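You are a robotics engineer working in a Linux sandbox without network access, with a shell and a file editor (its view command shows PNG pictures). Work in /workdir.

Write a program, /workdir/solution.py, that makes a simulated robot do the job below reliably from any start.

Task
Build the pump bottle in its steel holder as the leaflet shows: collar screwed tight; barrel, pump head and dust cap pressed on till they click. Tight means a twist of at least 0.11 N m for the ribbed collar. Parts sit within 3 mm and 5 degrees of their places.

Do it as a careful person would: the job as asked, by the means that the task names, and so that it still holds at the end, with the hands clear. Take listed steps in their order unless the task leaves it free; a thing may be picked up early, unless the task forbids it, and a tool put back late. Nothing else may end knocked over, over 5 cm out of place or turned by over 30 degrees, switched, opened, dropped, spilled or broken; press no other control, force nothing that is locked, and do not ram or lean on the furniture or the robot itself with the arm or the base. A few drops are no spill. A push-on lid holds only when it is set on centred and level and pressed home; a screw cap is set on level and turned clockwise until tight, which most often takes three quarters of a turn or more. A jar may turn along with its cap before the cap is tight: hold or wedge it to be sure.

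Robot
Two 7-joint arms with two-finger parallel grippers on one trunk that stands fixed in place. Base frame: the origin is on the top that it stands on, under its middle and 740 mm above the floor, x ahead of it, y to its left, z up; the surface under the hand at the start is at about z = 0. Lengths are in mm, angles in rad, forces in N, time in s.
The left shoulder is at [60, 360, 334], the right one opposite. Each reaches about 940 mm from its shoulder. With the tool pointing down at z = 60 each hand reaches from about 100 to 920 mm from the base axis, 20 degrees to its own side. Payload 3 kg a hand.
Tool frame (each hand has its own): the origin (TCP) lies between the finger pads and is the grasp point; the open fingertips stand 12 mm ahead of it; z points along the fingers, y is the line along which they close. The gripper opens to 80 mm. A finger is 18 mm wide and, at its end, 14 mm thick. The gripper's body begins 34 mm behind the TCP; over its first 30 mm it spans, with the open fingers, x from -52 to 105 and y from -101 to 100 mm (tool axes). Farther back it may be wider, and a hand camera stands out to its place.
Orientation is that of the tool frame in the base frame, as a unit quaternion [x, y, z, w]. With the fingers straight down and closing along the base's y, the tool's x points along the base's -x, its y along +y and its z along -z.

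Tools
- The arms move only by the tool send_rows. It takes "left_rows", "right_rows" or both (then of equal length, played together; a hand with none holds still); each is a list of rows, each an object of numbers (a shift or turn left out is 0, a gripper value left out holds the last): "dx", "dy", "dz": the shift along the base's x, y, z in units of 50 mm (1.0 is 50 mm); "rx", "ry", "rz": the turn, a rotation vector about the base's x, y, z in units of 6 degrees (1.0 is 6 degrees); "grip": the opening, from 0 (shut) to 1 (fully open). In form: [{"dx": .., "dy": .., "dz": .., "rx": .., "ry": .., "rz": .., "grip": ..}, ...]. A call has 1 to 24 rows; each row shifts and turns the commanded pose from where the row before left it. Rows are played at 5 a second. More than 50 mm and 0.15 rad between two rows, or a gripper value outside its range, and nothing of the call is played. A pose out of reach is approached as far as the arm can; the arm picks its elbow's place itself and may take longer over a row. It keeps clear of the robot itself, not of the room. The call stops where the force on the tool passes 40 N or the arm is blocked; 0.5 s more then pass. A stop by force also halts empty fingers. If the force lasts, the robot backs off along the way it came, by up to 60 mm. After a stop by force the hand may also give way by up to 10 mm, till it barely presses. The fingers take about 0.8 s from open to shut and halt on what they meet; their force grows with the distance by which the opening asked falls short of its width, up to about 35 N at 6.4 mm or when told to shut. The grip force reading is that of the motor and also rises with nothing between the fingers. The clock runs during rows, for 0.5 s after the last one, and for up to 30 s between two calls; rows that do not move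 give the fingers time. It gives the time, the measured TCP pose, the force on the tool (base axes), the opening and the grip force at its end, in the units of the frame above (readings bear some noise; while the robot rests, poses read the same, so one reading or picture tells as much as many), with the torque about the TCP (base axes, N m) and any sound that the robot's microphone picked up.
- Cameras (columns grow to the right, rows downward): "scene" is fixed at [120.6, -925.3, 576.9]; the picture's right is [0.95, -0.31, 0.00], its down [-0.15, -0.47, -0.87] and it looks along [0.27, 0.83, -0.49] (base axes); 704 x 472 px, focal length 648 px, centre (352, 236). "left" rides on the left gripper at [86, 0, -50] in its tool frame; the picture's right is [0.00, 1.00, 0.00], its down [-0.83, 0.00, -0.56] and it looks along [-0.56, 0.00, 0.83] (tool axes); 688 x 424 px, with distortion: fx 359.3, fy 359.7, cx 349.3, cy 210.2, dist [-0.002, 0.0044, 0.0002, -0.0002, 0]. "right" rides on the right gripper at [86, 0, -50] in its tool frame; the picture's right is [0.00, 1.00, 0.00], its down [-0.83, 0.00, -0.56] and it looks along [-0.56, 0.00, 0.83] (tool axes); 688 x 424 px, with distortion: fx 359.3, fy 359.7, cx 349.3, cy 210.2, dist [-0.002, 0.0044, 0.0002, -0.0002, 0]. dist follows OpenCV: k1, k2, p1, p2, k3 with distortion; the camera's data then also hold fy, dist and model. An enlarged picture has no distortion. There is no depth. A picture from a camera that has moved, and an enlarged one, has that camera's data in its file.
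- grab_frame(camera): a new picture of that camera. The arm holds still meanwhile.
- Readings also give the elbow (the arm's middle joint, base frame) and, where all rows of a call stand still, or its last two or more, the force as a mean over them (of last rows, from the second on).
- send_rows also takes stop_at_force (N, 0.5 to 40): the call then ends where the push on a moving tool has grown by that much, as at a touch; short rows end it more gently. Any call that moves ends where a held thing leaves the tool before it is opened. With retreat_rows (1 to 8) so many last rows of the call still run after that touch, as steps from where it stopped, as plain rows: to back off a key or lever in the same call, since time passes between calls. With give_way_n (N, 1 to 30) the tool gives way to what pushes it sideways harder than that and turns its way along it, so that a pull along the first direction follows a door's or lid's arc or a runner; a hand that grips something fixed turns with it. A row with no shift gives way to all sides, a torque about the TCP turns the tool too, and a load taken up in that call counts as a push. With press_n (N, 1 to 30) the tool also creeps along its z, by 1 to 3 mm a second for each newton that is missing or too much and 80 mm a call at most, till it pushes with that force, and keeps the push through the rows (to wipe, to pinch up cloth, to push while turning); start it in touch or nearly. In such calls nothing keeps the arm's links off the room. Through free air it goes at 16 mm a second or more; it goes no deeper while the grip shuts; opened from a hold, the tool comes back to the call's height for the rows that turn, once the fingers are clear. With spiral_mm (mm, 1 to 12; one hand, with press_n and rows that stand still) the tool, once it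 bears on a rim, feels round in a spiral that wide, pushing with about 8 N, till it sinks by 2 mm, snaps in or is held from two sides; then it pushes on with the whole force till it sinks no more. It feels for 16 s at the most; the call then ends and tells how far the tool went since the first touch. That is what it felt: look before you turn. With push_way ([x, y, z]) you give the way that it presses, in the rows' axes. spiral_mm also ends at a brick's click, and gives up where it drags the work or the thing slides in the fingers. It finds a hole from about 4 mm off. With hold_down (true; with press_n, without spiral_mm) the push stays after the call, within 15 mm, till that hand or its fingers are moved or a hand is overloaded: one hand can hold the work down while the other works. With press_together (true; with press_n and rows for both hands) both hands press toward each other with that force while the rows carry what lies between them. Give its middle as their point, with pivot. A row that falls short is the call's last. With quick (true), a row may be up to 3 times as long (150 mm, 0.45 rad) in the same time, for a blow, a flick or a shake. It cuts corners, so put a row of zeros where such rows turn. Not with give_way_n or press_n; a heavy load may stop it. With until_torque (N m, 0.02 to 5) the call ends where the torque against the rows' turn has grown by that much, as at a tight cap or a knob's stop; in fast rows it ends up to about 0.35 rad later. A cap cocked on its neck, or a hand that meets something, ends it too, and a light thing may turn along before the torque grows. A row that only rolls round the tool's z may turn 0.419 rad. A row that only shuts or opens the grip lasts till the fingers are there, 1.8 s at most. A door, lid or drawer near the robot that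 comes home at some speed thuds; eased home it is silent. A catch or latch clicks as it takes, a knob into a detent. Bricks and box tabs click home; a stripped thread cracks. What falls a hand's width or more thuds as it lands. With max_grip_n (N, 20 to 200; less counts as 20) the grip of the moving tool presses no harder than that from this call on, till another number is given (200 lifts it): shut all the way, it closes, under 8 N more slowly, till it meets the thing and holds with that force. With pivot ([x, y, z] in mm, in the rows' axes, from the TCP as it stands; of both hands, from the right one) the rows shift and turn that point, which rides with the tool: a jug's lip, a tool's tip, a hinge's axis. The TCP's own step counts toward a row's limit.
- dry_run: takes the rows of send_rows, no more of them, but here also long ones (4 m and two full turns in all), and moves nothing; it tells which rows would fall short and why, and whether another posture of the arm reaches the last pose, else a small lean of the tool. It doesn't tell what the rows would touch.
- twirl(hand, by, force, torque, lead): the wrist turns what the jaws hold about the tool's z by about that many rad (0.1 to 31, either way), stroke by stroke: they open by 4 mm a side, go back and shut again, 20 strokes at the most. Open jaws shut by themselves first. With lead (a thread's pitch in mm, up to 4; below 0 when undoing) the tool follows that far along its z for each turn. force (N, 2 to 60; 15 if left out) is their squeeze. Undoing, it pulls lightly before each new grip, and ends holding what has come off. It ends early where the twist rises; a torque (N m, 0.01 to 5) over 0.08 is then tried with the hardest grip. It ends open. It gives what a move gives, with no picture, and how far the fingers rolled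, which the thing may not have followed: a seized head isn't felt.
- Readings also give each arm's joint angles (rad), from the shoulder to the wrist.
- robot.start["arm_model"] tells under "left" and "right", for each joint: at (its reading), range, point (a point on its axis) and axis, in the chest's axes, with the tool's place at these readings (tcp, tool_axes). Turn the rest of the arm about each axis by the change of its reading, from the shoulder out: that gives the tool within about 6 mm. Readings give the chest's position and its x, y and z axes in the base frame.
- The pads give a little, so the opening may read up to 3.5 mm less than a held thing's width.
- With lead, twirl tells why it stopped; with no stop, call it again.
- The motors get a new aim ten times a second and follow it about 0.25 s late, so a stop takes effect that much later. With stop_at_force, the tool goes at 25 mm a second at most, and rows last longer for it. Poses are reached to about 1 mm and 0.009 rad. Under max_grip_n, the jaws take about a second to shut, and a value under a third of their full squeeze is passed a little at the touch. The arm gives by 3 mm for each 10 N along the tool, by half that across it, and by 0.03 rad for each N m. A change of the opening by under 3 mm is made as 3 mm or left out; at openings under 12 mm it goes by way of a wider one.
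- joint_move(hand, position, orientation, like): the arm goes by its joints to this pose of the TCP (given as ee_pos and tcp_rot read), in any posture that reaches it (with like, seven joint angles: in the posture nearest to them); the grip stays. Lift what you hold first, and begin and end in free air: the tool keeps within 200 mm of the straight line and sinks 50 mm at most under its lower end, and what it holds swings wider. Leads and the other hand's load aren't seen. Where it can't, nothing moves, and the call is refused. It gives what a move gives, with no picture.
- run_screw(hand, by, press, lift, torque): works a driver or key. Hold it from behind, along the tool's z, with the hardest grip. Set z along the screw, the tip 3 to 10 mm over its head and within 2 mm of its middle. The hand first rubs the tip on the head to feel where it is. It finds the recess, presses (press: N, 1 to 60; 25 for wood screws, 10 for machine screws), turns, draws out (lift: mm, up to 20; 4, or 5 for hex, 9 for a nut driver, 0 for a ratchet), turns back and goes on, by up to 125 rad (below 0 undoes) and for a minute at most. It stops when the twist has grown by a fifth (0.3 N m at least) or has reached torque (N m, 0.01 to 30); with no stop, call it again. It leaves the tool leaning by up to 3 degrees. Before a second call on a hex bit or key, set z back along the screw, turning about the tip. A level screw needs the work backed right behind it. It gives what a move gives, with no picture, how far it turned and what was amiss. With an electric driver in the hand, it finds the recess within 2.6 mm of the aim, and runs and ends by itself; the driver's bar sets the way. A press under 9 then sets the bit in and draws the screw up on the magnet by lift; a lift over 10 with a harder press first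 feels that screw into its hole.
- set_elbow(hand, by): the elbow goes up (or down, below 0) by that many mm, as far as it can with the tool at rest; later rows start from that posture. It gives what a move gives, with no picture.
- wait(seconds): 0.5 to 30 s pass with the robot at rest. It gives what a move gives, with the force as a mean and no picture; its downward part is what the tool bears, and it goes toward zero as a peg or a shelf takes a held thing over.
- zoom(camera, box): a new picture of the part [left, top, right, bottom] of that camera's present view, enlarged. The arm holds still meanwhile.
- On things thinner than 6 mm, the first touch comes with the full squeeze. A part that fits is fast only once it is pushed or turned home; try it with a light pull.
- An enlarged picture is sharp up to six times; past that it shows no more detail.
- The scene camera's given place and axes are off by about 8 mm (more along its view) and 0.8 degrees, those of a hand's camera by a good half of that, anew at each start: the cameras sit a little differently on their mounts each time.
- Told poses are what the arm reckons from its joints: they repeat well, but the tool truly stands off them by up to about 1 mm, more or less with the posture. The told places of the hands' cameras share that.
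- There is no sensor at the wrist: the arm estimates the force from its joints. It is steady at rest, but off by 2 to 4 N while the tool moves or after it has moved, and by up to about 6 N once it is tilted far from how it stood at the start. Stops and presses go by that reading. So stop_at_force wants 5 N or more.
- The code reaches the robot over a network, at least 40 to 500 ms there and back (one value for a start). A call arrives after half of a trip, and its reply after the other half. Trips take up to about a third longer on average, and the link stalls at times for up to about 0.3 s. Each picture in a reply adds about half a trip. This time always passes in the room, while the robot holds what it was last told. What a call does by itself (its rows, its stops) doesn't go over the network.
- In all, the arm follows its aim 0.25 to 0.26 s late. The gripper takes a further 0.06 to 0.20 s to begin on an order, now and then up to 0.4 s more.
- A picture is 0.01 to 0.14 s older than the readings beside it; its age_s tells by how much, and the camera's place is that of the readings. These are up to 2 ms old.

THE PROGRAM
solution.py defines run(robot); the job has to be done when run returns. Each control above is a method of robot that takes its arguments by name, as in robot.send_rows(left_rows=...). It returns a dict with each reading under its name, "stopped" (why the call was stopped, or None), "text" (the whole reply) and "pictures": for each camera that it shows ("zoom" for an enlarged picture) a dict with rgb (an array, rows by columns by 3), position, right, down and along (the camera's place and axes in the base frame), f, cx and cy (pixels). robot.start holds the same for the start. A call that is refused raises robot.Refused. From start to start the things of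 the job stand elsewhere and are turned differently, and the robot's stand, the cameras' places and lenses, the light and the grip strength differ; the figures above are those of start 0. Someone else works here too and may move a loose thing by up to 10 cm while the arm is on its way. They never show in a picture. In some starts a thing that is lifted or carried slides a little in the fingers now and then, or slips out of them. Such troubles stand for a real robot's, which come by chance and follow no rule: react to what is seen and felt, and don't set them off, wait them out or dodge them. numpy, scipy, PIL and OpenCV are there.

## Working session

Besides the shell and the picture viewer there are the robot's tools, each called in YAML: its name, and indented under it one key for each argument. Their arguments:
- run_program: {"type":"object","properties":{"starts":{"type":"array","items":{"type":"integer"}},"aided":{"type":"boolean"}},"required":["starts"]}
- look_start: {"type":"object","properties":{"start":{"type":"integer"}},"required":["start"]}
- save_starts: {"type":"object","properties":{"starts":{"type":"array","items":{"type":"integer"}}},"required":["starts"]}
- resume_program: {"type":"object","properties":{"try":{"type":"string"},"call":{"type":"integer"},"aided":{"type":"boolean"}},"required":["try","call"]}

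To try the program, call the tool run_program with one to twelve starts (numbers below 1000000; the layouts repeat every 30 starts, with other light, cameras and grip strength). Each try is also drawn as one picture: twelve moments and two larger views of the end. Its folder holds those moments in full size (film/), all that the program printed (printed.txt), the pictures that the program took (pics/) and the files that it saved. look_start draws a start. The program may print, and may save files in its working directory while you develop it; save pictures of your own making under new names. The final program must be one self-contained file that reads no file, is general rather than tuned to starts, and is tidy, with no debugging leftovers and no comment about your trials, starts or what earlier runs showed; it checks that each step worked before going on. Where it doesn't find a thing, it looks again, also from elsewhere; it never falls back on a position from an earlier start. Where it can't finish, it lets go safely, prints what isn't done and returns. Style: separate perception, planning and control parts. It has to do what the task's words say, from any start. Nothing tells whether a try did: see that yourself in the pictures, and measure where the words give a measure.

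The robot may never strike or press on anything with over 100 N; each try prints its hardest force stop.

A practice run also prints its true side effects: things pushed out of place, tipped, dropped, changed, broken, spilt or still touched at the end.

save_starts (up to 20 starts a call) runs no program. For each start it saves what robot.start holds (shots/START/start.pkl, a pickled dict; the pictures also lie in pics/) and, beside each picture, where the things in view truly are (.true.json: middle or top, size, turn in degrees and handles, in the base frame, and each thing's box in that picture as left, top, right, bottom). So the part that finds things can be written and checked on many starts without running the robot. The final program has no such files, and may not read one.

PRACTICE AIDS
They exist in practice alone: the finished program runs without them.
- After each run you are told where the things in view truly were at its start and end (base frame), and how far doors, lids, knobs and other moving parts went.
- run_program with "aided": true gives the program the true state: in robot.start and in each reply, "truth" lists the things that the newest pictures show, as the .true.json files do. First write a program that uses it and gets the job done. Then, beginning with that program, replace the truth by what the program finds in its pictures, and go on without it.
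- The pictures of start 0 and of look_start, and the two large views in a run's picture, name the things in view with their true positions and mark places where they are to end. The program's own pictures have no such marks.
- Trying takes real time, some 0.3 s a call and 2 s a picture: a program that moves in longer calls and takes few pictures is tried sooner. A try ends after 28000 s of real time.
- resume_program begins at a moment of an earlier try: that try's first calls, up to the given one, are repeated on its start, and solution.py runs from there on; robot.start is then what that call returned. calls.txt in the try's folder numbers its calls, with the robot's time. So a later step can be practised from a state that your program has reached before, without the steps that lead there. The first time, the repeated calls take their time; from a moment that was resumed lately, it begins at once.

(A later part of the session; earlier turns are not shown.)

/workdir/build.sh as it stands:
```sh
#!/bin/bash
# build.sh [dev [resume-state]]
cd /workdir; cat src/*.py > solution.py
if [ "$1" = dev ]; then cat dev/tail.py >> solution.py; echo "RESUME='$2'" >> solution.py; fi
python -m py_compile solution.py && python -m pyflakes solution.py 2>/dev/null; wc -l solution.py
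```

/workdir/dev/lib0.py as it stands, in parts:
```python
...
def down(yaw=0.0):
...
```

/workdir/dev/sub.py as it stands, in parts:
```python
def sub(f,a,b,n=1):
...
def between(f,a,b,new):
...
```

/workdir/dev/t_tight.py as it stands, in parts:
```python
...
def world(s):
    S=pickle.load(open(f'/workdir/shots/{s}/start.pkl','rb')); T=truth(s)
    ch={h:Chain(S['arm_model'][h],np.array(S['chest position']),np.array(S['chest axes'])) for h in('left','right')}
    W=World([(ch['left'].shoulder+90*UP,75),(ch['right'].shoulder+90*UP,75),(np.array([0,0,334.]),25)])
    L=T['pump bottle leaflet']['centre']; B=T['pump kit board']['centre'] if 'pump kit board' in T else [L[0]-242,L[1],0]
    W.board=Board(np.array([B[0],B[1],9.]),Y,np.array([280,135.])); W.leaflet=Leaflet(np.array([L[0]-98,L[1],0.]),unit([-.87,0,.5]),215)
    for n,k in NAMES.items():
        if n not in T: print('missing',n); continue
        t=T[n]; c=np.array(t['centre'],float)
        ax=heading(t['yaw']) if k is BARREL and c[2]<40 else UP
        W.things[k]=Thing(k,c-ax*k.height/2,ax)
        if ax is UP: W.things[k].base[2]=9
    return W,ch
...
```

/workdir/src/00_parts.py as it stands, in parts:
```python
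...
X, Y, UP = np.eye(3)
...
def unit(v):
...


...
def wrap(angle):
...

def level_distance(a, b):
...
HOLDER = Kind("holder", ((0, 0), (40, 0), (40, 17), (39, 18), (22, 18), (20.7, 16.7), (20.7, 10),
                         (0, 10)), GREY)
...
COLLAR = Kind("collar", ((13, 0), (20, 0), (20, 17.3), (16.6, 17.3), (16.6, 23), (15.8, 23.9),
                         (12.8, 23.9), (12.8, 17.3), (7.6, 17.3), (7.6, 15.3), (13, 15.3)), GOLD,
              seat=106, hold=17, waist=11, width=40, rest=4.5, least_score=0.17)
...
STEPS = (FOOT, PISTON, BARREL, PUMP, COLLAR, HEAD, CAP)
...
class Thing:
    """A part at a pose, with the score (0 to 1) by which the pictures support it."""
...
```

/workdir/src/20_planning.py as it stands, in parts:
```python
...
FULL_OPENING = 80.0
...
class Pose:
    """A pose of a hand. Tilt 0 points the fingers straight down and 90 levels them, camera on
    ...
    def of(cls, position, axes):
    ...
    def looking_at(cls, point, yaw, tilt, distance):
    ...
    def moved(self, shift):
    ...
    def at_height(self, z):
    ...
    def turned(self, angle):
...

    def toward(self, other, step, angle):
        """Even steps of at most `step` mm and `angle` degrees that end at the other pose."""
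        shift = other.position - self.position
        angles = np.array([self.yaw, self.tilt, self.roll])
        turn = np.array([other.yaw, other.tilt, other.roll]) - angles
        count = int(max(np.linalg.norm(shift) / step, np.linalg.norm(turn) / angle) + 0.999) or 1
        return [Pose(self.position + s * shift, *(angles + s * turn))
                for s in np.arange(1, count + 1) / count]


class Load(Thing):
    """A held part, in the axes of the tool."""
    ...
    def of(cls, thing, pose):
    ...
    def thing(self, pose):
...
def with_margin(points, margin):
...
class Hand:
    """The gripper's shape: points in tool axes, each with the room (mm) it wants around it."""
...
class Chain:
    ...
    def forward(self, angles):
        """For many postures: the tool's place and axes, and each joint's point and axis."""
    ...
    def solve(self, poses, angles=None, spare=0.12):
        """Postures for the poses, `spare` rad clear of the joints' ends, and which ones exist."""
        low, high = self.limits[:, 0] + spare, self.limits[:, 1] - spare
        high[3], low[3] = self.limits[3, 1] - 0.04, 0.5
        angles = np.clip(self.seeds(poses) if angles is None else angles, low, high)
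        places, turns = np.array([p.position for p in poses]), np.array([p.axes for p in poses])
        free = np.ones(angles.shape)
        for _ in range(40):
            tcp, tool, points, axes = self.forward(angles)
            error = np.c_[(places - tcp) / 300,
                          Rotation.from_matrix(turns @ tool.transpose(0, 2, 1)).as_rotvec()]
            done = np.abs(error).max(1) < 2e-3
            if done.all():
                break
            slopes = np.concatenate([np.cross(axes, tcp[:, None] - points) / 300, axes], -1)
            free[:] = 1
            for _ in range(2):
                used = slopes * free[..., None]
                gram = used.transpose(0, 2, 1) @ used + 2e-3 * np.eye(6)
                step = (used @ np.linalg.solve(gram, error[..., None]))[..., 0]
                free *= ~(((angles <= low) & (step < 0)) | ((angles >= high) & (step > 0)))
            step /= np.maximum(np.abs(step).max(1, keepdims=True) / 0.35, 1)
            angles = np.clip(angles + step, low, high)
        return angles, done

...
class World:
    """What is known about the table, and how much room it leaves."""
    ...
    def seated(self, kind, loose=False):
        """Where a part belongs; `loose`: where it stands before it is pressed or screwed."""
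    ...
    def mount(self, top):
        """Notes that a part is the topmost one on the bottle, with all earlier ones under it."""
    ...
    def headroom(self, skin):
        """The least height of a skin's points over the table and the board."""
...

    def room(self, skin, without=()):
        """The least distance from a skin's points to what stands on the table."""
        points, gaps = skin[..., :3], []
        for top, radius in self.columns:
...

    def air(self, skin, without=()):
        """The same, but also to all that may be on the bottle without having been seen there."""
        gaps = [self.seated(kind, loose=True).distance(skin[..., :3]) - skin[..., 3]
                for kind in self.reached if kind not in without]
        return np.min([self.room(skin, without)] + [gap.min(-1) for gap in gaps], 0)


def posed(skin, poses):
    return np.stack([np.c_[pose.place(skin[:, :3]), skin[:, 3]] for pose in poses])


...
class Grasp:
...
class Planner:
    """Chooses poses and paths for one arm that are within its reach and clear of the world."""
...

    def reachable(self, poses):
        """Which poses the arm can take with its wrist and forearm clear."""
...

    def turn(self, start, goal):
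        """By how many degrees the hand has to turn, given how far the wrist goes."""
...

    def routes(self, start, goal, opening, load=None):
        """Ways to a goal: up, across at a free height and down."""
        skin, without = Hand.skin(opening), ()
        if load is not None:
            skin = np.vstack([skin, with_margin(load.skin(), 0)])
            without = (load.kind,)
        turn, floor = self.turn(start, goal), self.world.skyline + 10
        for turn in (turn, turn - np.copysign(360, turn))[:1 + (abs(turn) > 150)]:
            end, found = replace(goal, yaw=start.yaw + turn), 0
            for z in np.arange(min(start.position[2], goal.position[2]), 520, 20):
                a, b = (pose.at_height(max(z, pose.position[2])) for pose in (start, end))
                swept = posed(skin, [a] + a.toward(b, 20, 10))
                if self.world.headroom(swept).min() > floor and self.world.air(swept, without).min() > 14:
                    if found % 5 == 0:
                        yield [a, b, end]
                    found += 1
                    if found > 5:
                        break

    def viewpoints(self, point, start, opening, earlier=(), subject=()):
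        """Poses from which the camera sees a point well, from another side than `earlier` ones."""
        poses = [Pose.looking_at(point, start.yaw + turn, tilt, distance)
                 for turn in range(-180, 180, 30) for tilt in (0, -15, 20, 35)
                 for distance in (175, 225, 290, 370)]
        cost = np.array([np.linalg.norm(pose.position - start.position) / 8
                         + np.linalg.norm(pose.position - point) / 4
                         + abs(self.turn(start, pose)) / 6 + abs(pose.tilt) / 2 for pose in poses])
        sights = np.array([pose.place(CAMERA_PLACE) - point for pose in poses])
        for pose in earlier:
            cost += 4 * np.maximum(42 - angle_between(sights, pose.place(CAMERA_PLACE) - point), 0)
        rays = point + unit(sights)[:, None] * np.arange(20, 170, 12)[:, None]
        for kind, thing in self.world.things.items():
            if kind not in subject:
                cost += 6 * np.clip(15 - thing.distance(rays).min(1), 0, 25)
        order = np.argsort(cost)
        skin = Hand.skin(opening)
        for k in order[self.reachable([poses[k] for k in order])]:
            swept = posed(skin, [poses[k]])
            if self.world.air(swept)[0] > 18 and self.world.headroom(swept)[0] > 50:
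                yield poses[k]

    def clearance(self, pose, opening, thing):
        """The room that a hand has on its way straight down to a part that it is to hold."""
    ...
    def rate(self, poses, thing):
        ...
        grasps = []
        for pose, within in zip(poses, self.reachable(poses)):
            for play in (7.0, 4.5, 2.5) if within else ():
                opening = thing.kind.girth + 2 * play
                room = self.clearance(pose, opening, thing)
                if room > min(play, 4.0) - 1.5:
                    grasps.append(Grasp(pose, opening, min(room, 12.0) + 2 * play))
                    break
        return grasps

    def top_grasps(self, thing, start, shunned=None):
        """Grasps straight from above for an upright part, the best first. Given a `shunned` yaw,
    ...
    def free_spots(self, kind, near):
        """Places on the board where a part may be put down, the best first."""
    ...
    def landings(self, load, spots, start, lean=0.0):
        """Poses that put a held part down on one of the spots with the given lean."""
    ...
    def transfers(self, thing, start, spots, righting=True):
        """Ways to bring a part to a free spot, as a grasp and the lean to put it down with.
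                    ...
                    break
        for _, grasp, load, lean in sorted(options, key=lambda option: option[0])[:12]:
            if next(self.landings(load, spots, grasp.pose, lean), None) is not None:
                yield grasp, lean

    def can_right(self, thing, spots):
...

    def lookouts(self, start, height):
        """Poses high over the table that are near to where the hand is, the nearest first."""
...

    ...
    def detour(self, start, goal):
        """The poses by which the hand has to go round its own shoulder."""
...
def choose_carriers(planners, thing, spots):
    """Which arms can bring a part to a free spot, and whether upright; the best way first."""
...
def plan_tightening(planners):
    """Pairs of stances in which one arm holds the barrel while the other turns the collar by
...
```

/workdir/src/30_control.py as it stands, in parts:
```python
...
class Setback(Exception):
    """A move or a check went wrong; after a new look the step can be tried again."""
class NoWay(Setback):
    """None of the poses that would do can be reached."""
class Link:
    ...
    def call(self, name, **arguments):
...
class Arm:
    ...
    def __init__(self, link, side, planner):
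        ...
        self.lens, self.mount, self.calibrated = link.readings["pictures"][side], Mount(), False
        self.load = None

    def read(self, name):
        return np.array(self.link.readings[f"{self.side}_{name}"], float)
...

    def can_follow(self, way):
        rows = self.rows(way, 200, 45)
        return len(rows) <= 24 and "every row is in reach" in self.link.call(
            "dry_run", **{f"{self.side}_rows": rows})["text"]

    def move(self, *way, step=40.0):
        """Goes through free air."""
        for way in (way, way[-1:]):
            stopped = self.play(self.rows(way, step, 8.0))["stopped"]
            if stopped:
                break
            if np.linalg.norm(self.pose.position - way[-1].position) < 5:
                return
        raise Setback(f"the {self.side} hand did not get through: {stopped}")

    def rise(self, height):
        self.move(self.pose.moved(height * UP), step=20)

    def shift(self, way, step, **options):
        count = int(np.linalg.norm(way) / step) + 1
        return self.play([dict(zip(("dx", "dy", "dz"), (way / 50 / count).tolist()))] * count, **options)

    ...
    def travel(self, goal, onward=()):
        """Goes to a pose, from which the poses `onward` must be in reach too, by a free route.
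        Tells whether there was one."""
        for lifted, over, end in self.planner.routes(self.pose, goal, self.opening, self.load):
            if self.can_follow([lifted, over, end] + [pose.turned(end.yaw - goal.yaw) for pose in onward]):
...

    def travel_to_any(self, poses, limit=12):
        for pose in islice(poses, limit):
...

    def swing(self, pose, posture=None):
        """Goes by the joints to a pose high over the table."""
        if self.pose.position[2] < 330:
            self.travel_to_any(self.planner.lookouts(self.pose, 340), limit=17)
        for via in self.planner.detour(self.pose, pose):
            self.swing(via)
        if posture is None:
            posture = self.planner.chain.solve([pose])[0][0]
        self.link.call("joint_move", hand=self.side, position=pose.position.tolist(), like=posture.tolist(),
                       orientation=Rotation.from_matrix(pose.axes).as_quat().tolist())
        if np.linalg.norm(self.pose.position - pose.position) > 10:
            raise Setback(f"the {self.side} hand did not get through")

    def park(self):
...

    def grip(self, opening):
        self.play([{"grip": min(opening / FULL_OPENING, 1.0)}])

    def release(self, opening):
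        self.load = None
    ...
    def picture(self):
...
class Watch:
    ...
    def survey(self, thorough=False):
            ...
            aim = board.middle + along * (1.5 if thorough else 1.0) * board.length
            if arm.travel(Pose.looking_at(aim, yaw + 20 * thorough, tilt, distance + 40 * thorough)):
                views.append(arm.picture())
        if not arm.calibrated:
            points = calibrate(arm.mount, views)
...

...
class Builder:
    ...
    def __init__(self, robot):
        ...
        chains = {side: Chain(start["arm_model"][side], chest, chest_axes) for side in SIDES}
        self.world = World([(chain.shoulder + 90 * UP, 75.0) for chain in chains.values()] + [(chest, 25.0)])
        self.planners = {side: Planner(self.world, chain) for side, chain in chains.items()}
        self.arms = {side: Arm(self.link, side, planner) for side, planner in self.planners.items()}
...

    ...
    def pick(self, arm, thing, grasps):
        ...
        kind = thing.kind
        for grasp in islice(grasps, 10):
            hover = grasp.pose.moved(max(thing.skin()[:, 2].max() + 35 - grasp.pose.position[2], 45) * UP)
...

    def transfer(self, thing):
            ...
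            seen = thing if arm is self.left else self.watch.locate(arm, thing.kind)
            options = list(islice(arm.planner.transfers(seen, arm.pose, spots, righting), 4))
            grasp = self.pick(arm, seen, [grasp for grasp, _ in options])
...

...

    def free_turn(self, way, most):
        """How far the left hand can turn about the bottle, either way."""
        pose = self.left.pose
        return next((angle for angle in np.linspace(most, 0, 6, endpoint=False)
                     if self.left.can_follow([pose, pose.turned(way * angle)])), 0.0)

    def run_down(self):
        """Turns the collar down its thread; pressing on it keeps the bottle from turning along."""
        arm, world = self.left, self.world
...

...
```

```bash
cd /workdir; python - <<'E'
exec(open('dev/sub.py').read())
sub('p',"high[3], low[3] = self.limits[3, 1] - 0.04, 0.5","high[3], low[3] = self.limits[3, 1] - 0.04, 0.6")
between('p',"    def room(self, skin, without=()):","    def air(self","""    def leeway(self, skin):
        \"\"\"The least distance from a skin's points to the parts of the robot that stand still.\"\"\"
        gaps = [np.maximum(np.linalg.norm(skin[..., :2] - top[:2], axis=-1) - radius, skin[..., 2] - top[2])
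                for top, radius in self.columns]
        return (np.min(gaps, 0) - skin[..., 3]).min(-1)

    def room(self, skin, without=(), robot=True):
        \"\"\"The least distance from a skin's points to what stands on the table.\"\"\"
        points = skin[..., :3]
        low, high = points.reshape(-1, 3).min(0) - 160, points.reshape(-1, 3).max(0) + 160
        gaps = [thing.distance(points) for kind, thing in self.things.items()
                if kind not in without and ((thing.base > low) & (thing.base < high)).all()]
        gaps.append(self.leaflet.distance(points) - 2 if self.leaflet else np.full(points.shape[:-1], np.inf))
        room = (np.min(gaps, 0) - skin[..., 3]).min(-1)
        return np.minimum(room, self.leeway(skin)) if robot else room

""")
between('p',"    def air(self","def posed(","""    def air(self, skin, without=()):
        \"\"\"The least distance to the things, and to all that may be on the bottle unseen.\"\"\"
        gaps = [self.seated(kind, loose=True).distance(skin[..., :3]) - skin[..., 3]
                for kind in self.reached if kind not in without]
        return np.min([self.room(skin, without, robot=False)] + [gap.min(-1) for gap in gaps], 0)


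""")
between('p',"    def reachable(self, poses):","    def turn(self","""    def strain(self, poses):
        \"\"\"How awkward each pose is for the elbow; infinite if the arm cannot take it with its
        wrist and forearm clear.\"\"\"
        if not poses:
            return np.zeros(0)
        angles, found = self.chain.solve(poses)
        links, elbow = self.chain.skin(angles), angles[:, 3]
        found &= (elbow > 0.85) & (self.world.room(links) > 0) & (self.world.headroom(links) > 0)
        return np.where(found, 20 * np.maximum(1.3 - elbow, 0) + 50 * np.maximum(elbow - 2.7, 0), np.inf)

    def reachable(self, poses):
        return np.isfinite(self.strain(poses))

    def at_ease(self, pose):
        \"\"\"The pose moved toward or away from the shoulder to where the hand turns freely.\"\"\"
        offset = (pose.position - self.chain.shoulder) * (1, 1, 0)
        distance = np.linalg.norm(offset)
        return pose.moved((np.clip(distance, 350, 500) - distance) * unit(offset))

""")
between('p',"    def routes(self","    def viewpoints(","""    def routes(self, start, goal, opening, load=None):
        \"\"\"Ways to a goal: up, across at a free height and down. The hand turns on the straight
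        way across, or else between two places where it is at ease.\"\"\"
        world, skin, without = self.world, Hand.skin(opening), ()
        if load is not None:
            skin, without = np.vstack([skin, with_margin(load.skin(), 0)]), (load.kind,)
        floor, leeway = world.skyline + 10, min(world.leeway(posed(skin, [start, goal])).min(), 15) - 2

        def lowest(end, eased, heights):
            for z in heights:
                a, b = (pose.at_height(max(z, pose.position[2])) for pose in (start, end))
                way = [a, self.at_ease(a), self.at_ease(b), b] if eased else [a, b]
                swept = posed(skin, [a] + [pose for p, q in zip(way, way[1:]) for pose in p.toward(q, 20, 10)])
                if (world.headroom(swept).min() > floor and world.leeway(swept).min() > leeway
                        and world.air(swept, without).min() > 14):
                    return z, way + [end]
            return np.inf, None

        if not self.reachable([goal])[0]:
            return
        turn, heights = self.turn(start, goal), np.arange(min(start.position[2], goal.position[2]), 480, 20)
        uneasy = any(level_distance(self.at_ease(pose).position, pose.position) > 20 for pose in (start, goal))
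        for turn in (turn, turn - np.copysign(360, turn))[:1 + (abs(turn) > 150)]:
            end, tried = replace(goal, yaw=start.yaw + turn), {}
            for eased in (False, True) * 2 if uneasy else (False,) * 2:
                z, way = lowest(end, eased, heights[heights > tried.get(eased, -np.inf)])
                tried[eased] = z + 90
                if way is not None and self.chain.solve(way[1:])[1].all() and (
                        z <= start.position[2] or self.chain.solve(way[:1])[1].all()):
                    yield way

    def joints_clear(self, angles, posture, opening):
        \"\"\"Whether the hand stays in free air while the joints go evenly to a posture.\"\"\"
        places, axes, _, _ = self.chain.forward(np.linspace(angles, posture, 30))
        swept = posed(Hand.skin(opening), [Pose.of(*pose) for pose in zip(places, axes)])
        return min(self.world.headroom(swept).min() - 30, self.world.air(swept).min()) > 10

""")
sub('p',"""        order = np.argsort(cost)
        skin = Hand.skin(opening)
        for k in order[self.reachable([poses[k] for k in order])]:
            swept = posed(skin, [poses[k]])
            if self.world.air(swept)[0] > 18 and self.world.headroom(swept)[0] > 50:
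                yield poses[k]
""","""        cost += 4 * self.strain(poses)
        world, skin = self.world, Hand.skin(opening)
        for k in np.argsort(cost)[:np.isfinite(cost).sum()]:
            there = posed(skin, [poses[k]])[0]
            if min(world.air(there), world.leeway(there)) > 18 and world.headroom(there) > world.skyline + 12:
                yield poses[k]
""")
sub('p',"""        for pose, within in zip(poses, self.reachable(poses)):
            for play in (7.0, 4.5, 2.5) if within else ():
                opening = thing.kind.girth + 2 * play
                room = self.clearance(pose, opening, thing)
                if room > min(play, 4.0) - 1.5:
                    grasps.append(Grasp(pose, opening, min(room, 12.0) + 2 * play))
""","""        strains = np.maximum(self.strain(poses), self.strain([pose.moved(80 * UP) for pose in poses]))
        for pose, strain in zip(poses, strains):
            for play in (7.0, 4.5, 2.5) if np.isfinite(strain) else ():
                opening = thing.kind.girth + 2 * play
                room = self.clearance(pose, opening, thing)
                if room > min(play, 4.0) - 1.5:
                    grasps.append(Grasp(pose, opening, min(room, 12.0) + 2 * play - strain))
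""")
sub('p',"""        for _, grasp, load, lean in sorted(options, key=lambda option: option[0])[:12]:
            if next(self.landings(load, spots, grasp.pose, lean), None) is not None:
                yield grasp, lean
""","""        tried = []
        for _, grasp, load, lean in sorted(options, key=lambda option: option[0]):
            if len(tried) < 16 and all(grasp.pose.angle_to(pose) > 2 * len(tried) + 4 for pose in tried):
                tried.append(grasp.pose)
                if next(self.landings(load, spots, grasp.pose, lean), None) is not None:
                    yield grasp, lean
""")
sub('p',"""    def toward(self, other, step, angle):""","""    def angle_to(self, other):
        return np.degrees(Rotation.from_matrix(other.axes @ self.axes.T).magnitude())

    def toward(self, other, step, angle):""")
sub('c',"""        self.world = World([(chain.shoulder + 90 * UP, 75.0) for chain in chains.values()] + [(chest, 25.0)])
""","""        self.world = World([(chest, 25.0)] + [(chain.shoulder + rise * UP, radius) for chain in chains.values()
                                              for rise, radius in ((90, 80.0), (-175, 100.0))])
""")
between('c',"    def can_follow(self, way):","    def rise(","""    def can_follow(self, way):
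        for step in (60, 100, 200):
            rows = self.rows(way, step, step / 4)
            if len(rows) <= 24:
                return "every row is in reach" in self.link.call("dry_run", **{f"{self.side}_rows": rows})["text"]
        return False

    def move(self, *way, step=40.0):
        \"\"\"Goes through free air.\"\"\"
        for way in (way, way[-1:]):
            stopped = self.play(self.rows(way, step, 8.0))["stopped"]
            short = np.linalg.norm(self.pose.position - way[-1].position)
            if stopped and "near" not in stopped:
                raise Setback(f"the {self.side} hand met something: {stopped}")
            if short < 5 and self.pose.angle_to(way[-1]) < 4:
                return
            if stopped or short > 25:
                break
        raise NoWay(f"the {self.side} hand did not get through")

""")
between('c',"        for lifted, over, end in self.planner.routes","    def travel_to_any(","""        for lifted, *across, end in self.planner.routes(self.pose, goal, self.opening, self.load):
            if self.can_follow([lifted, *across, end] + [pose.turned(end.yaw - goal.yaw) for pose in onward]):
                with suppress(NoWay):
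                    if lifted.position[2] > self.pose.position[2] + 3:
                        self.move(lifted, step=25)
                    self.move(lifted, *across, step=40 if self.load is None else 30)
                    if end.position[2] < across[-1].position[2] - 1:
                        self.move(end, step=18)
                    return True
                break
        return False

""")
between('c',"        if self.pose.position[2] < 330:\n","        self.link.call(\"joint_move\"","""        if self.pose.position[2] < 330:
            with suppress(NoWay):
                self.travel_to_any(self.planner.lookouts(self.pose, 340), limit=17)
        for via in self.planner.detour(self.pose, pose):
            self.swing(via)
        if posture is None:
            posture = self.planner.chain.solve([pose])[0][0]
        if self.pose.position[2] < 330 and not self.planner.joints_clear(self.read("joint angles"), posture,
                                                                         self.opening):
            raise NoWay(f"the {self.side} hand finds no way up")
""")
sub('c',"""            if arm.travel(Pose.looking_at(aim, yaw + 20 * thorough, tilt, distance + 40 * thorough)):
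                views.append(arm.picture())
""","""            pose = Pose.looking_at(aim, yaw + 20 * thorough, tilt, distance + 40 * thorough)
            inward = unit((arm.planner.chain.shoulder - aim) * (1, 1, 0))
            with suppress(NoWay):
                arm.travel_to_any(pose.moved(back * inward) for back in (0, 40, 80, 130))
                views.append(arm.picture())
""")
sub('c',"options = list(islice(arm.planner.transfers(seen, arm.pose, spots, righting), 4))","options = list(arm.planner.transfers(seen, arm.pose, spots, righting))")
sub('c',"for grasp in islice(grasps, 10):","for grasp in islice(grasps, 16):")
sub('c',"""    def grip(self, opening):
        self.play([{"grip": min(opening / FULL_OPENING, 1.0)}])
""","""    def grip(self, opening):
        if opening == 0 or abs(opening - self.opening) > 1:
            self.play([{"grip": min(opening / FULL_OPENING, 1.0)}])
""")
sub('c',"""        self.load = None
        self.grip(opening)
""","""        self.load = None
        self.grip(opening)
""")
between('c',"    def free_turn(self","    def run_down(","""    def free_turn(self, way, most):
        \"\"\"How far the left hand can turn about the bottle, either way.\"\"\"
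        arm, pose = self.left, self.left.pose
        most = arm.planner.room_to_turn(pose, way * most, arm.opening)
        return next((angle for angle in np.linspace(most, 0, 6, endpoint=False)
                     if arm.can_follow([pose, pose.turned(way * angle)])), 0.0)

""")
sub('p',"""    def lookouts(self""","""    def room_to_turn(self, pose, turn, opening):
        \"\"\"How much of a turn about the vertical keeps the hand clear of the leaflet and the robot.\"\"\"
        angles = np.linspace(0, turn, 28)
        rooms = self.world.room(posed(Hand.skin(opening), [pose.turned(angle) for angle in angles]),
                                (HOLDER,) + self.world.mounted)
        return abs(angles[np.cumprod(rooms > min(rooms[0], 10) - 1).sum() - 1])

    def lookouts(self""")
E
./build.sh dev; grep -n "def lookouts" -A8 src/20_planning.py
```

```text
2081 solution.py
491:    def lookouts(self, start, height):
492-        """Poses high over the table that are near to where the hand is, the nearest first."""
493-        above = start.at_height(max(height, start.position[2]))
494-        poses = [above] + [replace(above.moved(distance * heading(angle)), tilt=0.0, roll=0.0)
495-                           for distance in (80, 180) for angle in range(0, 360, 45)]
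496-        return [above] + [pose for pose, within in zip(poses[1:], self.reachable(poses[1:])) if within]
497-
498-    def aside(self, angle):
499-        """A high pose at the arm's own side of the table, at a bearing from its shoulder."""
```

```bash
cd /workdir; python - <<'E'
s=open('dev/t_tight.py').read()
s=s.replace("W=World([(ch['left'].shoulder+90*UP,75),(ch['right'].shoulder+90*UP,75),(np.array([0,0,334.]),25)])","W=World([(np.array([0,0,334.]),25.)]+[(c.shoulder+a*UP,r) for c in ch.values() for a,r in ((90,80.),(-175,100.))])")
open('dev/t_tight.py','w').write(s)
open('dev/t_plan.py','w').write('''from t_tight import *
for s in map(int,sys.argv[1:] or range(30)):
    W,ch=world(s); PL={h:Planner(W,ch[h]) for h in ch}; pl=PL['left']; o='%2d'%s; t0=time.time()
    for k in STEPS:
        for rep in range(4):
            if k not in W.things: break
            th=W.things[k]; st=Pose(th.base+120*UP,-60)
            g=pl.top_grasps(th,st) if th.lean<8 else []
            if g: o+=' %s%d/%.0f'%(k.name[:2],len(g),g[0].merit); break
            sp=pl.free_spots(k,th.middle); c=next(choose_carriers(PL,th,sp),None)
            if not c: o+=' %s NONE'%k.name[:2]; break
            p=PL[c[0]]; trs=list(p.transfers(th,st,sp,c[1])); tr=trs[0]; ld=Load.of(th,tr[0].pose)
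            l=next(p.landings(ld,sp,tr[0].pose,tr[1])); W.things[k]=ld.thing(l)
            if W.things[k].lean<45: W.things[k]=Thing(k,np.r_[W.things[k].base[:2],9])
            o+=' [%s%d y%d t%d>%d l%d m%.0f]'%(c[0][0],len(trs),wrap(tr[0].pose.yaw),tr[0].pose.tilt,l.tilt,tr[1],tr[0].merit)
        W.mount(W.seated(k))
        if k is COLLAR:
            P=plan_tightening(PL); o+=' H%d'%len(P)
    print(o,'%.0fs'%(time.time()-t0),flush=True)
''')
E
cd dev; (python t_plan.py $(seq 0 14) > /tmp/a.txt 2>&1 & python t_plan.py $(seq 15 29) > /tmp/b.txt 2>&1; wait); cat /tmp/a.txt /tmp/b.txt
```

```text
 0 fo36/26 pi30/26 [l4 y-118 t0>0 l90 m19] [l7 y-118 t35>-55 l0 m26] ba36/26 pu18/26 [l7 y-60 t-20>-20 l0 m22] co36/26 H22 [r9 y0 t0>0 l0 m26] he36/26 [r16 y-140 t0>0 l0 m25] ca36/26 29s
 1 fo36/26 pi36/25 [l7 y-85 t35>-55 l0 m24] ba36/26 pu3/26 [l2 y-160 t-10>-10 l0 m13] co36/26 H7 [l5 y-20 t-10>-10 l0 m19] he36/26 [l3 y-40 t-20>-20 l0 m20] ca36/26 14s
 2 fo36/26 pi36/22 [l8 y177 t45>-44 l0 m25] ba36/26 pu36/26 co36/26 H16 he5/25 ca20/26 8s
 3 fo36/26 pi36/26 [l7 y40 t-15>-15 l90 m26] [l3 y20 t30>-55 l4 m22] ba36/26 pu36/26 co19/26 H12 [r14 y140 t-20>-20 l0 m26] he36/26 ca16/17 19s
 4 fo36/26 pi36/26 [l5 y42 t25>-57 l8 m22] ba36/26 pu19/26 co36/26 H21 he17/26 ca36/18 8s
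 5 fo36/26 pi36/24 [l6 y-56 t35>-54 l0 m26] ba36/26 pu36/26 co36/26 H12 he3/26 ca17/26 8s
 6 fo36/26 [r13 y-60 t0>0 l0 m26] pi36/26 [l8 y-163 t40>-49 l0 m26] ba36/26 [l8 y-180 t-20>-19 l0 m26] pu36/26 co36/26 H7 he36/26 ca15/26 14s
 7 fo6/7 pi36/26 ba36/26 pu36/20 [l8 y100 t20>20 l0 m23] co36/26 H25 he26/25 ca17/26 7s
 8 fo36/26 pi28/26 [l7 y-64 t-30>60 l0 m26] ba36/26 pu36/26 co36/26 H25 he19/26 ca26/24 10s
missing piston
 9 fo36/26 [l8 y-157 t40>-50 l0 m26] ba36/26 [l10 y-100 t-20>-20 l0 m24] pu36/26 [r16 y140 t-30>-29 l0 m26] co36/26 H17 he36/26 ca17/25 13s
10 fo35/13 pi36/26 [l8 y7 t0>0 l90 m26] [l4 y7 t30>-56 l4 m24] ba36/26 pu7/26 co36/26 H8 he17/26 ca18/26 15s
11 fo36/26 pi36/26 [l3 y-10 t25>-57 l8 m24] ba36/26 pu34/26 [l3 y-140 t-20>-19 l0 m17] co36/26 H8 he5/26 [r16 y-20 t20>19 l0 m26] ca36/26 15s
12 fo16/26 pi36/26 [l8 y-174 t35>-54 l0 m26] ba36/26 [l3 y-140 t-20>-19 l0 m17] pu36/26 [r15 y-40 t30>29 l0 m15] co36/26 H8 he25/22 [r16 y140 t-20>-20 l0 m26] ca36/26 17s
13 fo36/26 pi36/26 [l7 y-100 t45>-45 l0 m26] ba36/26 [r16 y0 t10>9 l0 m26] pu36/26 [r16 y160 t-30>-29 l0 m26] co36/26 H8 he36/24 [l5 y100 t10>10 l0 m20] ca36/26 17s
missing bottle foot
14 pi4/12 [l1 y-30 t20>-58 l12 m22] ba36/26 pu36/26 co36/26 H19 he35/26 ca5/23 9s
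15 fo36/26 pi36/26 [r6 y-113 t45>-45 l0 m26] ba36/26 pu16/26 [l4 y100 t20>20 l0 m18] co36/26 H18 [r11 y20 t0>0 l0 m26] he36/26 [r16 y-160 t0>0 l0 m25] ca36/26 20s
16 fo24/26 pi30/26 [l6 y176 t35>-55 l0 m25] ba36/26 pu16/26 co12/26 H2 he5/26 ca36/26 8s
17 fo36/26 pi19/26 [l8 y-106 t35>-55 l0 m26] ba36/26 pu18/26 co1/26 H7 [r8 y0 t0>0 l0 m22] he36/26 ca28/26 14s
18 fo26/26 pi36/26 [l4 y168 t30>-56 l4 m26] ba36/26 pu36/26 co36/23 H20 he7/26 [r13 y-20 t0>0 l0 m26] ca36/26 13s
19 fo36/26 pi36/26 [l8 y147 t45>-45 l0 m26] ba36/26 pu36/26 co18/26 H24 he36/26 ca36/21 8s
20 fo36/26 pi36/21 [l8 y66 t45>-45 l0 m26] ba36/26 pu6/26 co36/26 H12 he26/26 [l13 y120 t20>20 l0 m25] ca36/26 9s
21 fo36/26 pi34/18 [l8 y-180 t35>-55 l0 m26] ba36/26 pu14/25 co36/23 H22 he17/23 ca17/26 7s
22 fo22/15 pi36/26 ba36/26 pu14/25 co13/26 H7 he21/26 ca31/26 4s
23 fo36/26 pi36/26 [l9 y-12 t0>0 l90 m26] [l4 y-12 t30>-55 l4 m26] ba36/26 pu2/26 co36/19 H12 he36/26 [r10 y-20 t0>0 l0 m22] ca36/26 18s
24 fo36/26 pi6/25 [l8 y179 t45>-45 l0 m26] ba36/26 pu19/26 co36/26 H32 he36/26 ca36/22 9s
25 fo36/26 pi36/26 [l3 y-156 t30>-56 l4 m19] ba36/26 [l9 y80 t20>20 l0 m26] pu36/26 [l6 y120 t10>10 l0 m22] co36/26 H13 [r13 y140 t0>0 l0 m26] he36/26 [r16 y-160 t0>0 l0 m25] ca36/26 22s
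26 fo35/22 pi29/26 [l9 y-165 t40>-50 l0 m25] ba36/26 pu6/26 co13/25 H12 he5/26 [l1 y-180 t-40>-40 l0 m25] ca8/26 13s
27 fo36/26 pi36/26 [l8 y4 t-30>60 l0 m26] ba36/26 [l12 y-60 t-10>-10 l0 m20] pu36/26 [l4 y160 t30>29 l0 m18] co36/26 H9 he15/26 [r16 y140 t-20>-20 l0 m26] ca36/26 18s
28 fo36/26 pi30/26 [l6 y-100 t40>-50 l0 m26] ba36/26 pu36/26 co36/26 H16 he7/26 ca36/26 10s
29 fo36/26 pi36/23 [l6 y-27 t-15>-15 l90 m24] [r6 y-27 t30>-55 l4 m26] ba36/26 pu35/22 co17/26 H25 he36/26 [r16 y160 t0>0 l0 m26] ca36/26 21s
```

run_program:
  starts: [16,12,7,9,13,27,25,14]
  aided: true

```text
start 16: the program ran to its end; ended at 482 s after 376 calls; force stops 0; side effects: none; picture: runs/032_start16/film.png
truly, at the start (base frame, mm): steel bottle holder middle [180.0, -223.0, 18.0], turned 170.0 degrees; bottle foot middle [275.0, -169.0, 24.0], turned -65.0 degrees; piston middle [157.0, -60.0, 16.0], turned -42.0 degrees; pump middle [222.0, -144.0, 32.0], turned -74.0 degrees; frosted barrel middle [341.0, -132.0, 29.0], turned 176.0 degrees; ribbed collar middle [264.0, -241.0, 21.0], turned -104.0 degrees; pump head middle [402.0, -15.0, 22.0], turned -55.0 degrees; dust cap middle [356.0, -269.0, 27.0], turned -52.0 degrees; pump bottle leaflet middle [534.0, -53.0, 133.0], turned -89.0 degrees; pump kit board middle [287.0, -70.0, 12.0], turned -90.0 degrees
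truly, at the end (base frame, mm): steel bottle holder middle [180.0, -224.0, 18.0], turned 170.0 degrees; bottle foot middle [181.0, -224.0, 34.0], turned -73.0 degrees; piston middle [181.0, -224.0, 50.0], turned -171.0 degrees; pump middle [181.0, -224.0, 130.0], turned -113.0 degrees; frosted barrel middle [181.0, -224.0, 82.0], turned 3.0 degrees; ribbed collar middle [181.0, -224.0, 128.0], turned -162.0 degrees; pump head middle [402.0, -15.0, 22.0], turned -55.0 degrees; dust cap middle [356.0, -269.0, 27.0], turned -52.0 degrees; pump bottle leaflet middle [534.0, -53.0, 133.0], turned -89.0 degrees; pump kit board middle [287.0, -70.0, 12.0], turned -90.0 degrees
Setback: the right hand did not get through.
Setback: the right hand did not get through.
Setback: the right hand did not get through.
Setback: the right hand did not get through.
Setback: the right hand did not get through.
Setback: the right hand did not get through.
Setback: the right hand did not get through.
Not done: the collar is not in place; the head is not in place; the cap is not in place.
end call 375 clock 481.5 real 621 think 100 rss 346

start 12: the program ran to its end; ended at 1015 s after 684 calls; force stops 0; side effects: none; picture: runs/032_start12/film.png
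truly, at the start (base frame, mm): steel bottle holder middle [272.0, -275.0, 18.0], turned -40.0 degrees; bottle foot middle [427.0, -63.0, 24.0], turned 114.0 degrees; piston middle [295.0, 6.0, 16.0], turned 28.0 degrees; pump middle [247.0, -429.0, 32.0], turned 20.0 degrees; frosted barrel middle [363.0, -158.0, 29.0], turned -174.0 degrees; ribbed collar middle [314.0, -445.0, 21.0], turned 43.0 degrees; pump head middle [384.0, -336.0, 22.0], turned -173.0 degrees; dust cap middle [399.0, -456.0, 27.0], turned -23.0 degrees; pump bottle leaflet middle [579.0, -270.0, 133.0], turned -90.0 degrees; pump kit board middle [337.0, -270.0, 12.0], turned -90.0 degrees
truly, at the end (base frame, mm): steel bottle holder middle [272.0, -276.0, 18.0], turned -40.0 degrees; bottle foot middle [273.0, -276.0, 34.0], turned 81.0 degrees; piston middle [273.0, -276.0, 50.0], turned -5.0 degrees; pump middle [273.0, -277.0, 130.0], turned -34.0 degrees; frosted barrel middle [273.0, -276.0, 82.0], turned -126.0 degrees; ribbed collar middle [272.0, -276.0, 127.0], turned -170.0 degrees; pump head middle [272.0, -275.0, 149.0], turned -173.0 degrees; dust cap middle [272.0, -276.0, 151.0], turned -23.0 degrees
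Setback: the barrel has moved.
The bottle is built.
end call 684 clock 1014.7 real 1207 think 158 rss 340

start 7: the program ran to its end; ended at 763 s after 557 calls; force stops 0; side effects: none; picture: runs/032_start7/film.png
truly, at the start (base frame, mm): steel bottle holder middle [289.0, -202.0, 18.0], turned 112.0 degrees; bottle foot middle [373.0, -100.0, 24.0], turned 7.0 degrees; piston middle [435.0, 114.0, 7.0], turned -125.0 degrees; pump middle [350.0, -363.0, 32.0], turned -169.0 degrees; frosted barrel middle [437.0, -70.0, 54.0], turned -90.0 degrees; ribbed collar middle [311.0, -422.0, 21.0], turned 63.0 degrees; pump head middle [461.0, -266.0, 22.0], turned 81.0 degrees; dust cap middle [289.0, -310.0, 27.0], turned 19.0 degrees; pump bottle leaflet middle [629.0, -220.0, 133.0], turned -90.0 degrees; pump kit board middle [387.0, -220.0, 12.0], turned -90.0 degrees
truly, at the end (base frame, mm): steel bottle holder middle [291.0, -203.0, 18.0], turned 111.0 degrees; bottle foot middle [291.0, -204.0, 34.0], turned -23.0 degrees; piston middle [291.0, -204.0, 50.0], turned -158.0 degrees; pump middle [292.0, -204.0, 130.0], turned 166.0 degrees; frosted barrel middle [291.0, -204.0, 82.0], turned -119.0 degrees; ribbed collar middle [291.0, -204.0, 127.0], turned -128.0 degrees; pump head middle [294.0, -204.0, 149.0], turned 88.0 degrees; dust cap middle [291.0, -204.0, 151.0], turned 19.0 degrees
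Setback: the collar has moved.
The bottle is built.
end call 557 clock 762.7 real 1191 think 134 rss 358

start 9: the program ran to its end; ended at 686 s after 1004 calls; force stops 0; side effects: none; picture: runs/032_start9/film.png
truly, at the start (base frame, mm): steel bottle holder middle [326.0, -225.0, 18.0], turned 144.0 degrees; bottle foot middle [313.0, -75.0, 24.0], turned 10.0 degrees; pump middle [283.0, -417.0, 32.0], turned 129.0 degrees; frosted barrel middle [402.0, -83.0, 29.0], turned -157.0 degrees; ribbed collar middle [366.0, -426.0, 21.0], turned -131.0 degrees; pump head middle [463.0, -218.0, 22.0], turned -47.0 degrees; dust cap middle [374.0, -317.0, 27.0], turned 13.0 degrees; pump bottle leaflet middle [635.0, -217.0, 133.0], turned -90.0 degrees; pump kit board middle [387.0, -220.0, 12.0], turned -90.0 degrees
truly, at the end (base frame, mm): steel bottle holder middle [326.0, -225.0, 18.0], turned 144.0 degrees; bottle foot middle [327.0, -226.0, 34.0], turned 11.0 degrees; piston middle [327.0, -226.0, 50.0], turned 36.0 degrees; pump middle [315.0, -440.0, 22.0], turned 92.0 degrees; frosted barrel middle [328.0, -227.0, 83.0], turned 57.0 degrees; ribbed collar middle [366.0, -426.0, 21.0], turned -131.0 degrees; pump head middle [463.0, -218.0, 22.0], turned -47.0 degrees; dust cap middle [374.0, -317.0, 27.0], turned 13.0 degrees
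Setback: there is no room to put the pump down.
Setback: the pump cannot be reached.
Setback: the pump cannot be reached.
Setback: the pump cannot be reached.
Setback: the pump cannot be reached.
Setback: the pump cannot be reached.
Setback: the pump cannot be reached.
Not done: the pump is not in place; the collar is not in place; the head is not in place; the cap is not in place.
end call 1004 clock 685.5 real 908 think 218 rss 349

start 13: the program ran to its end; ended at 1050 s after 675 calls; force stops 0; side effects: none; picture: runs/032_start13/film.png
truly, at the start (base frame, mm): steel bottle holder middle [282.0, -297.0, 18.0], turned 82.0 degrees; bottle foot middle [374.0, -107.0, 24.0], turned 150.0 degrees; piston middle [420.0, 55.0, 16.0], turned -55.0 degrees; pump middle [427.0, -409.0, 32.0], turned -102.0 degrees; frosted barrel middle [445.0, -109.0, 29.0], turned -100.0 degrees; ribbed collar middle [347.0, -425.0, 21.0], turned -90.0 degrees; pump head middle [416.0, -300.0, 22.0], turned -32.0 degrees; dust cap middle [279.0, -413.0, 27.0], turned -68.0 degrees; pump bottle leaflet middle [633.0, -239.0, 133.0], turned -89.0 degrees; pump kit board middle [387.0, -220.0, 12.0], turned -90.0 degrees
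truly, at the end (base frame, mm): steel bottle holder middle [283.0, -298.0, 18.0], turned 81.0 degrees; bottle foot middle [283.0, -299.0, 34.0], turned 126.0 degrees; piston middle [283.0, -298.0, 50.0], turned -86.0 degrees; pump middle [283.0, -299.0, 130.0], turned -134.0 degrees; frosted barrel middle [283.0, -299.0, 82.0], turned 153.0 degrees; ribbed collar middle [283.0, -299.0, 127.0], turned 59.0 degrees; pump head middle [282.0, -300.0, 149.0], turned -32.0 degrees; dust cap middle [283.0, -299.0, 151.0], turned -89.0 degrees
Setback: the foot has left the fingers.
The bottle is built.
end call 675 clock 1049.9 real 1259 think 161 rss 359

start 27: the program ran to its end; ended at 671 s after 705 calls; force stops 0; side effects: none; picture: runs/032_start27/film.png
truly, at the start (base frame, mm): steel bottle holder middle [347.0, -278.0, 18.0], turned -122.0 degrees; bottle foot middle [322.0, -131.0, 24.0], turned 125.0 degrees; piston middle [394.0, 26.0, 16.0], turned -36.0 degrees; pump middle [302.0, -402.0, 32.0], turned -4.0 degrees; frosted barrel middle [489.0, -161.0, 29.0], turned -176.0 degrees; ribbed collar middle [347.0, -425.0, 21.0], turned -90.0 degrees; pump head middle [424.0, -197.0, 22.0], turned -92.0 degrees; dust cap middle [411.0, -399.0, 27.0], turned 39.0 degrees; pump bottle leaflet middle [629.0, -220.0, 133.0], turned -90.0 degrees; pump kit board middle [387.0, -220.0, 12.0], turned -90.0 degrees
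truly, at the end (base frame, mm): steel bottle holder middle [347.0, -278.0, 18.0], turned -122.0 degrees; bottle foot middle [347.0, -278.0, 34.0], turned 125.0 degrees; piston middle [347.0, -279.0, 50.0], turned -30.0 degrees; pump middle [330.0, -392.0, 22.0], turned -55.0 degrees; frosted barrel middle [347.0, -278.0, 82.0], turned 72.0 degrees; ribbed collar middle [347.0, -425.0, 21.0], turned -90.0 degrees; pump head middle [424.0, -197.0, 22.0], turned -92.0 degrees; dust cap middle [411.0, -399.0, 27.0], turned 39.0 degrees
Setback: the piston has moved.
Setback: there is no room to put the pump down.
Setback: the pump cannot be reached.
Setback: the pump cannot be reached.
Setback: the pump cannot be reached.
Setback: the pump cannot be reached.
Setback: the pump cannot be reached.
Setback: the pump cannot be reached.
Not done: the pump is not in place; the collar is not in place; the head is not in place; the cap is not in place.
end call 705 clock 671.2 real 790 think 223 rss 356

start 25: the program ran to its end; ended at 1327 s after 912 calls; force stops 0; side effects: none; picture: runs/032_start25/film.png
truly, at the start (base frame, mm): steel bottle holder middle [310.0, -282.0, 18.0], turned 5.0 degrees; bottle foot middle [404.0, -115.0, 24.0], turned 35.0 degrees; piston middle [297.0, -35.0, 14.0], turned 173.0 degrees; pump middle [284.0, -403.0, 32.0], turned 123.0 degrees; frosted barrel middle [481.0, -334.0, 29.0], turned -156.0 degrees; ribbed collar middle [376.0, -374.0, 21.0], turned 76.0 degrees; pump head middle [464.0, -432.0, 22.0], turned -78.0 degrees; dust cap middle [419.0, -525.0, 27.0], turned 18.0 degrees; pump bottle leaflet middle [629.0, -320.0, 133.0], turned -90.0 degrees; pump kit board middle [383.0, -320.0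, 12.0], turned -90.0 degrees
truly, at the end (base frame, mm): steel bottle holder middle [310.0, -284.0, 18.0], turned 5.0 degrees; bottle foot middle [310.0, -284.0, 34.0], turned 0.0 degrees; piston middle [310.0, -285.0, 50.0], turned 138.0 degrees; frosted barrel middle [310.0, -284.0, 82.0], turned 73.0 degrees; ribbed collar middle [310.0, -284.0, 127.0], turned -138.0 degrees; pump head middle [308.0, -285.0, 149.0], turned -80.0 degrees; dust cap middle [310.0, -285.0, 151.0], turned 20.0 degrees
Setback: the cap has left the fingers.
Setback: the cap has left the fingers.
Setback: the cap has left the fingers.
Setback: the cap has left the fingers.
The bottle is built.
end call 912 clock 1326.9 real 1498 think 212 rss 359

start 14: the program ran to its end; ended at 992 s after 906 calls; force stops 0; side effects: none; picture: runs/032_start14/film.png
truly, at the start (base frame, mm): steel bottle holder middle [187.0, -78.0, 18.0], turned 178.0 degrees; piston middle [174.0, 71.0, 16.0], turned 97.0 degrees; pump middle [301.0, -340.0, 32.0], turned 131.0 degrees; frosted barrel middle [375.0, -203.0, 29.0], turned -30.0 degrees; ribbed collar middle [270.0, -274.0, 21.0], turned -22.0 degrees; pump head middle [321.0, -86.0, 22.0], turned 102.0 degrees; dust cap middle [223.0, -340.0, 27.0], turned -58.0 degrees; pump bottle leaflet middle [529.0, -170.0, 133.0], turned -90.0 degrees; pump kit board middle [285.0, -163.0, 12.0], turned -91.0 degrees
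truly, at the end (base frame, mm): steel bottle holder middle [189.0, -84.0, 18.0], turned 165.0 degrees; bottle foot middle [189.0, -85.0, 34.0], turned 173.0 degrees; piston middle [189.0, -85.0, 50.0], turned -21.0 degrees; pump middle [189.0, -85.0, 130.0], turned 14.0 degrees; frosted barrel middle [189.0, -85.0, 82.0], turned 62.0 degrees; ribbed collar middle [189.0, -85.0, 127.0], turned 42.0 degrees; pump head middle [190.0, -85.0, 150.0], turned 102.0 degrees; dust cap middle [189.0, -85.0, 151.0], turned -58.0 degrees
Setback: the foot is not seen in its place.
Setback: there is no way to the bottle.
Setback: the left hand finds no way.
The bottle is built.
end call 906 clock 991.5 real 1358 think 165 rss 332
```

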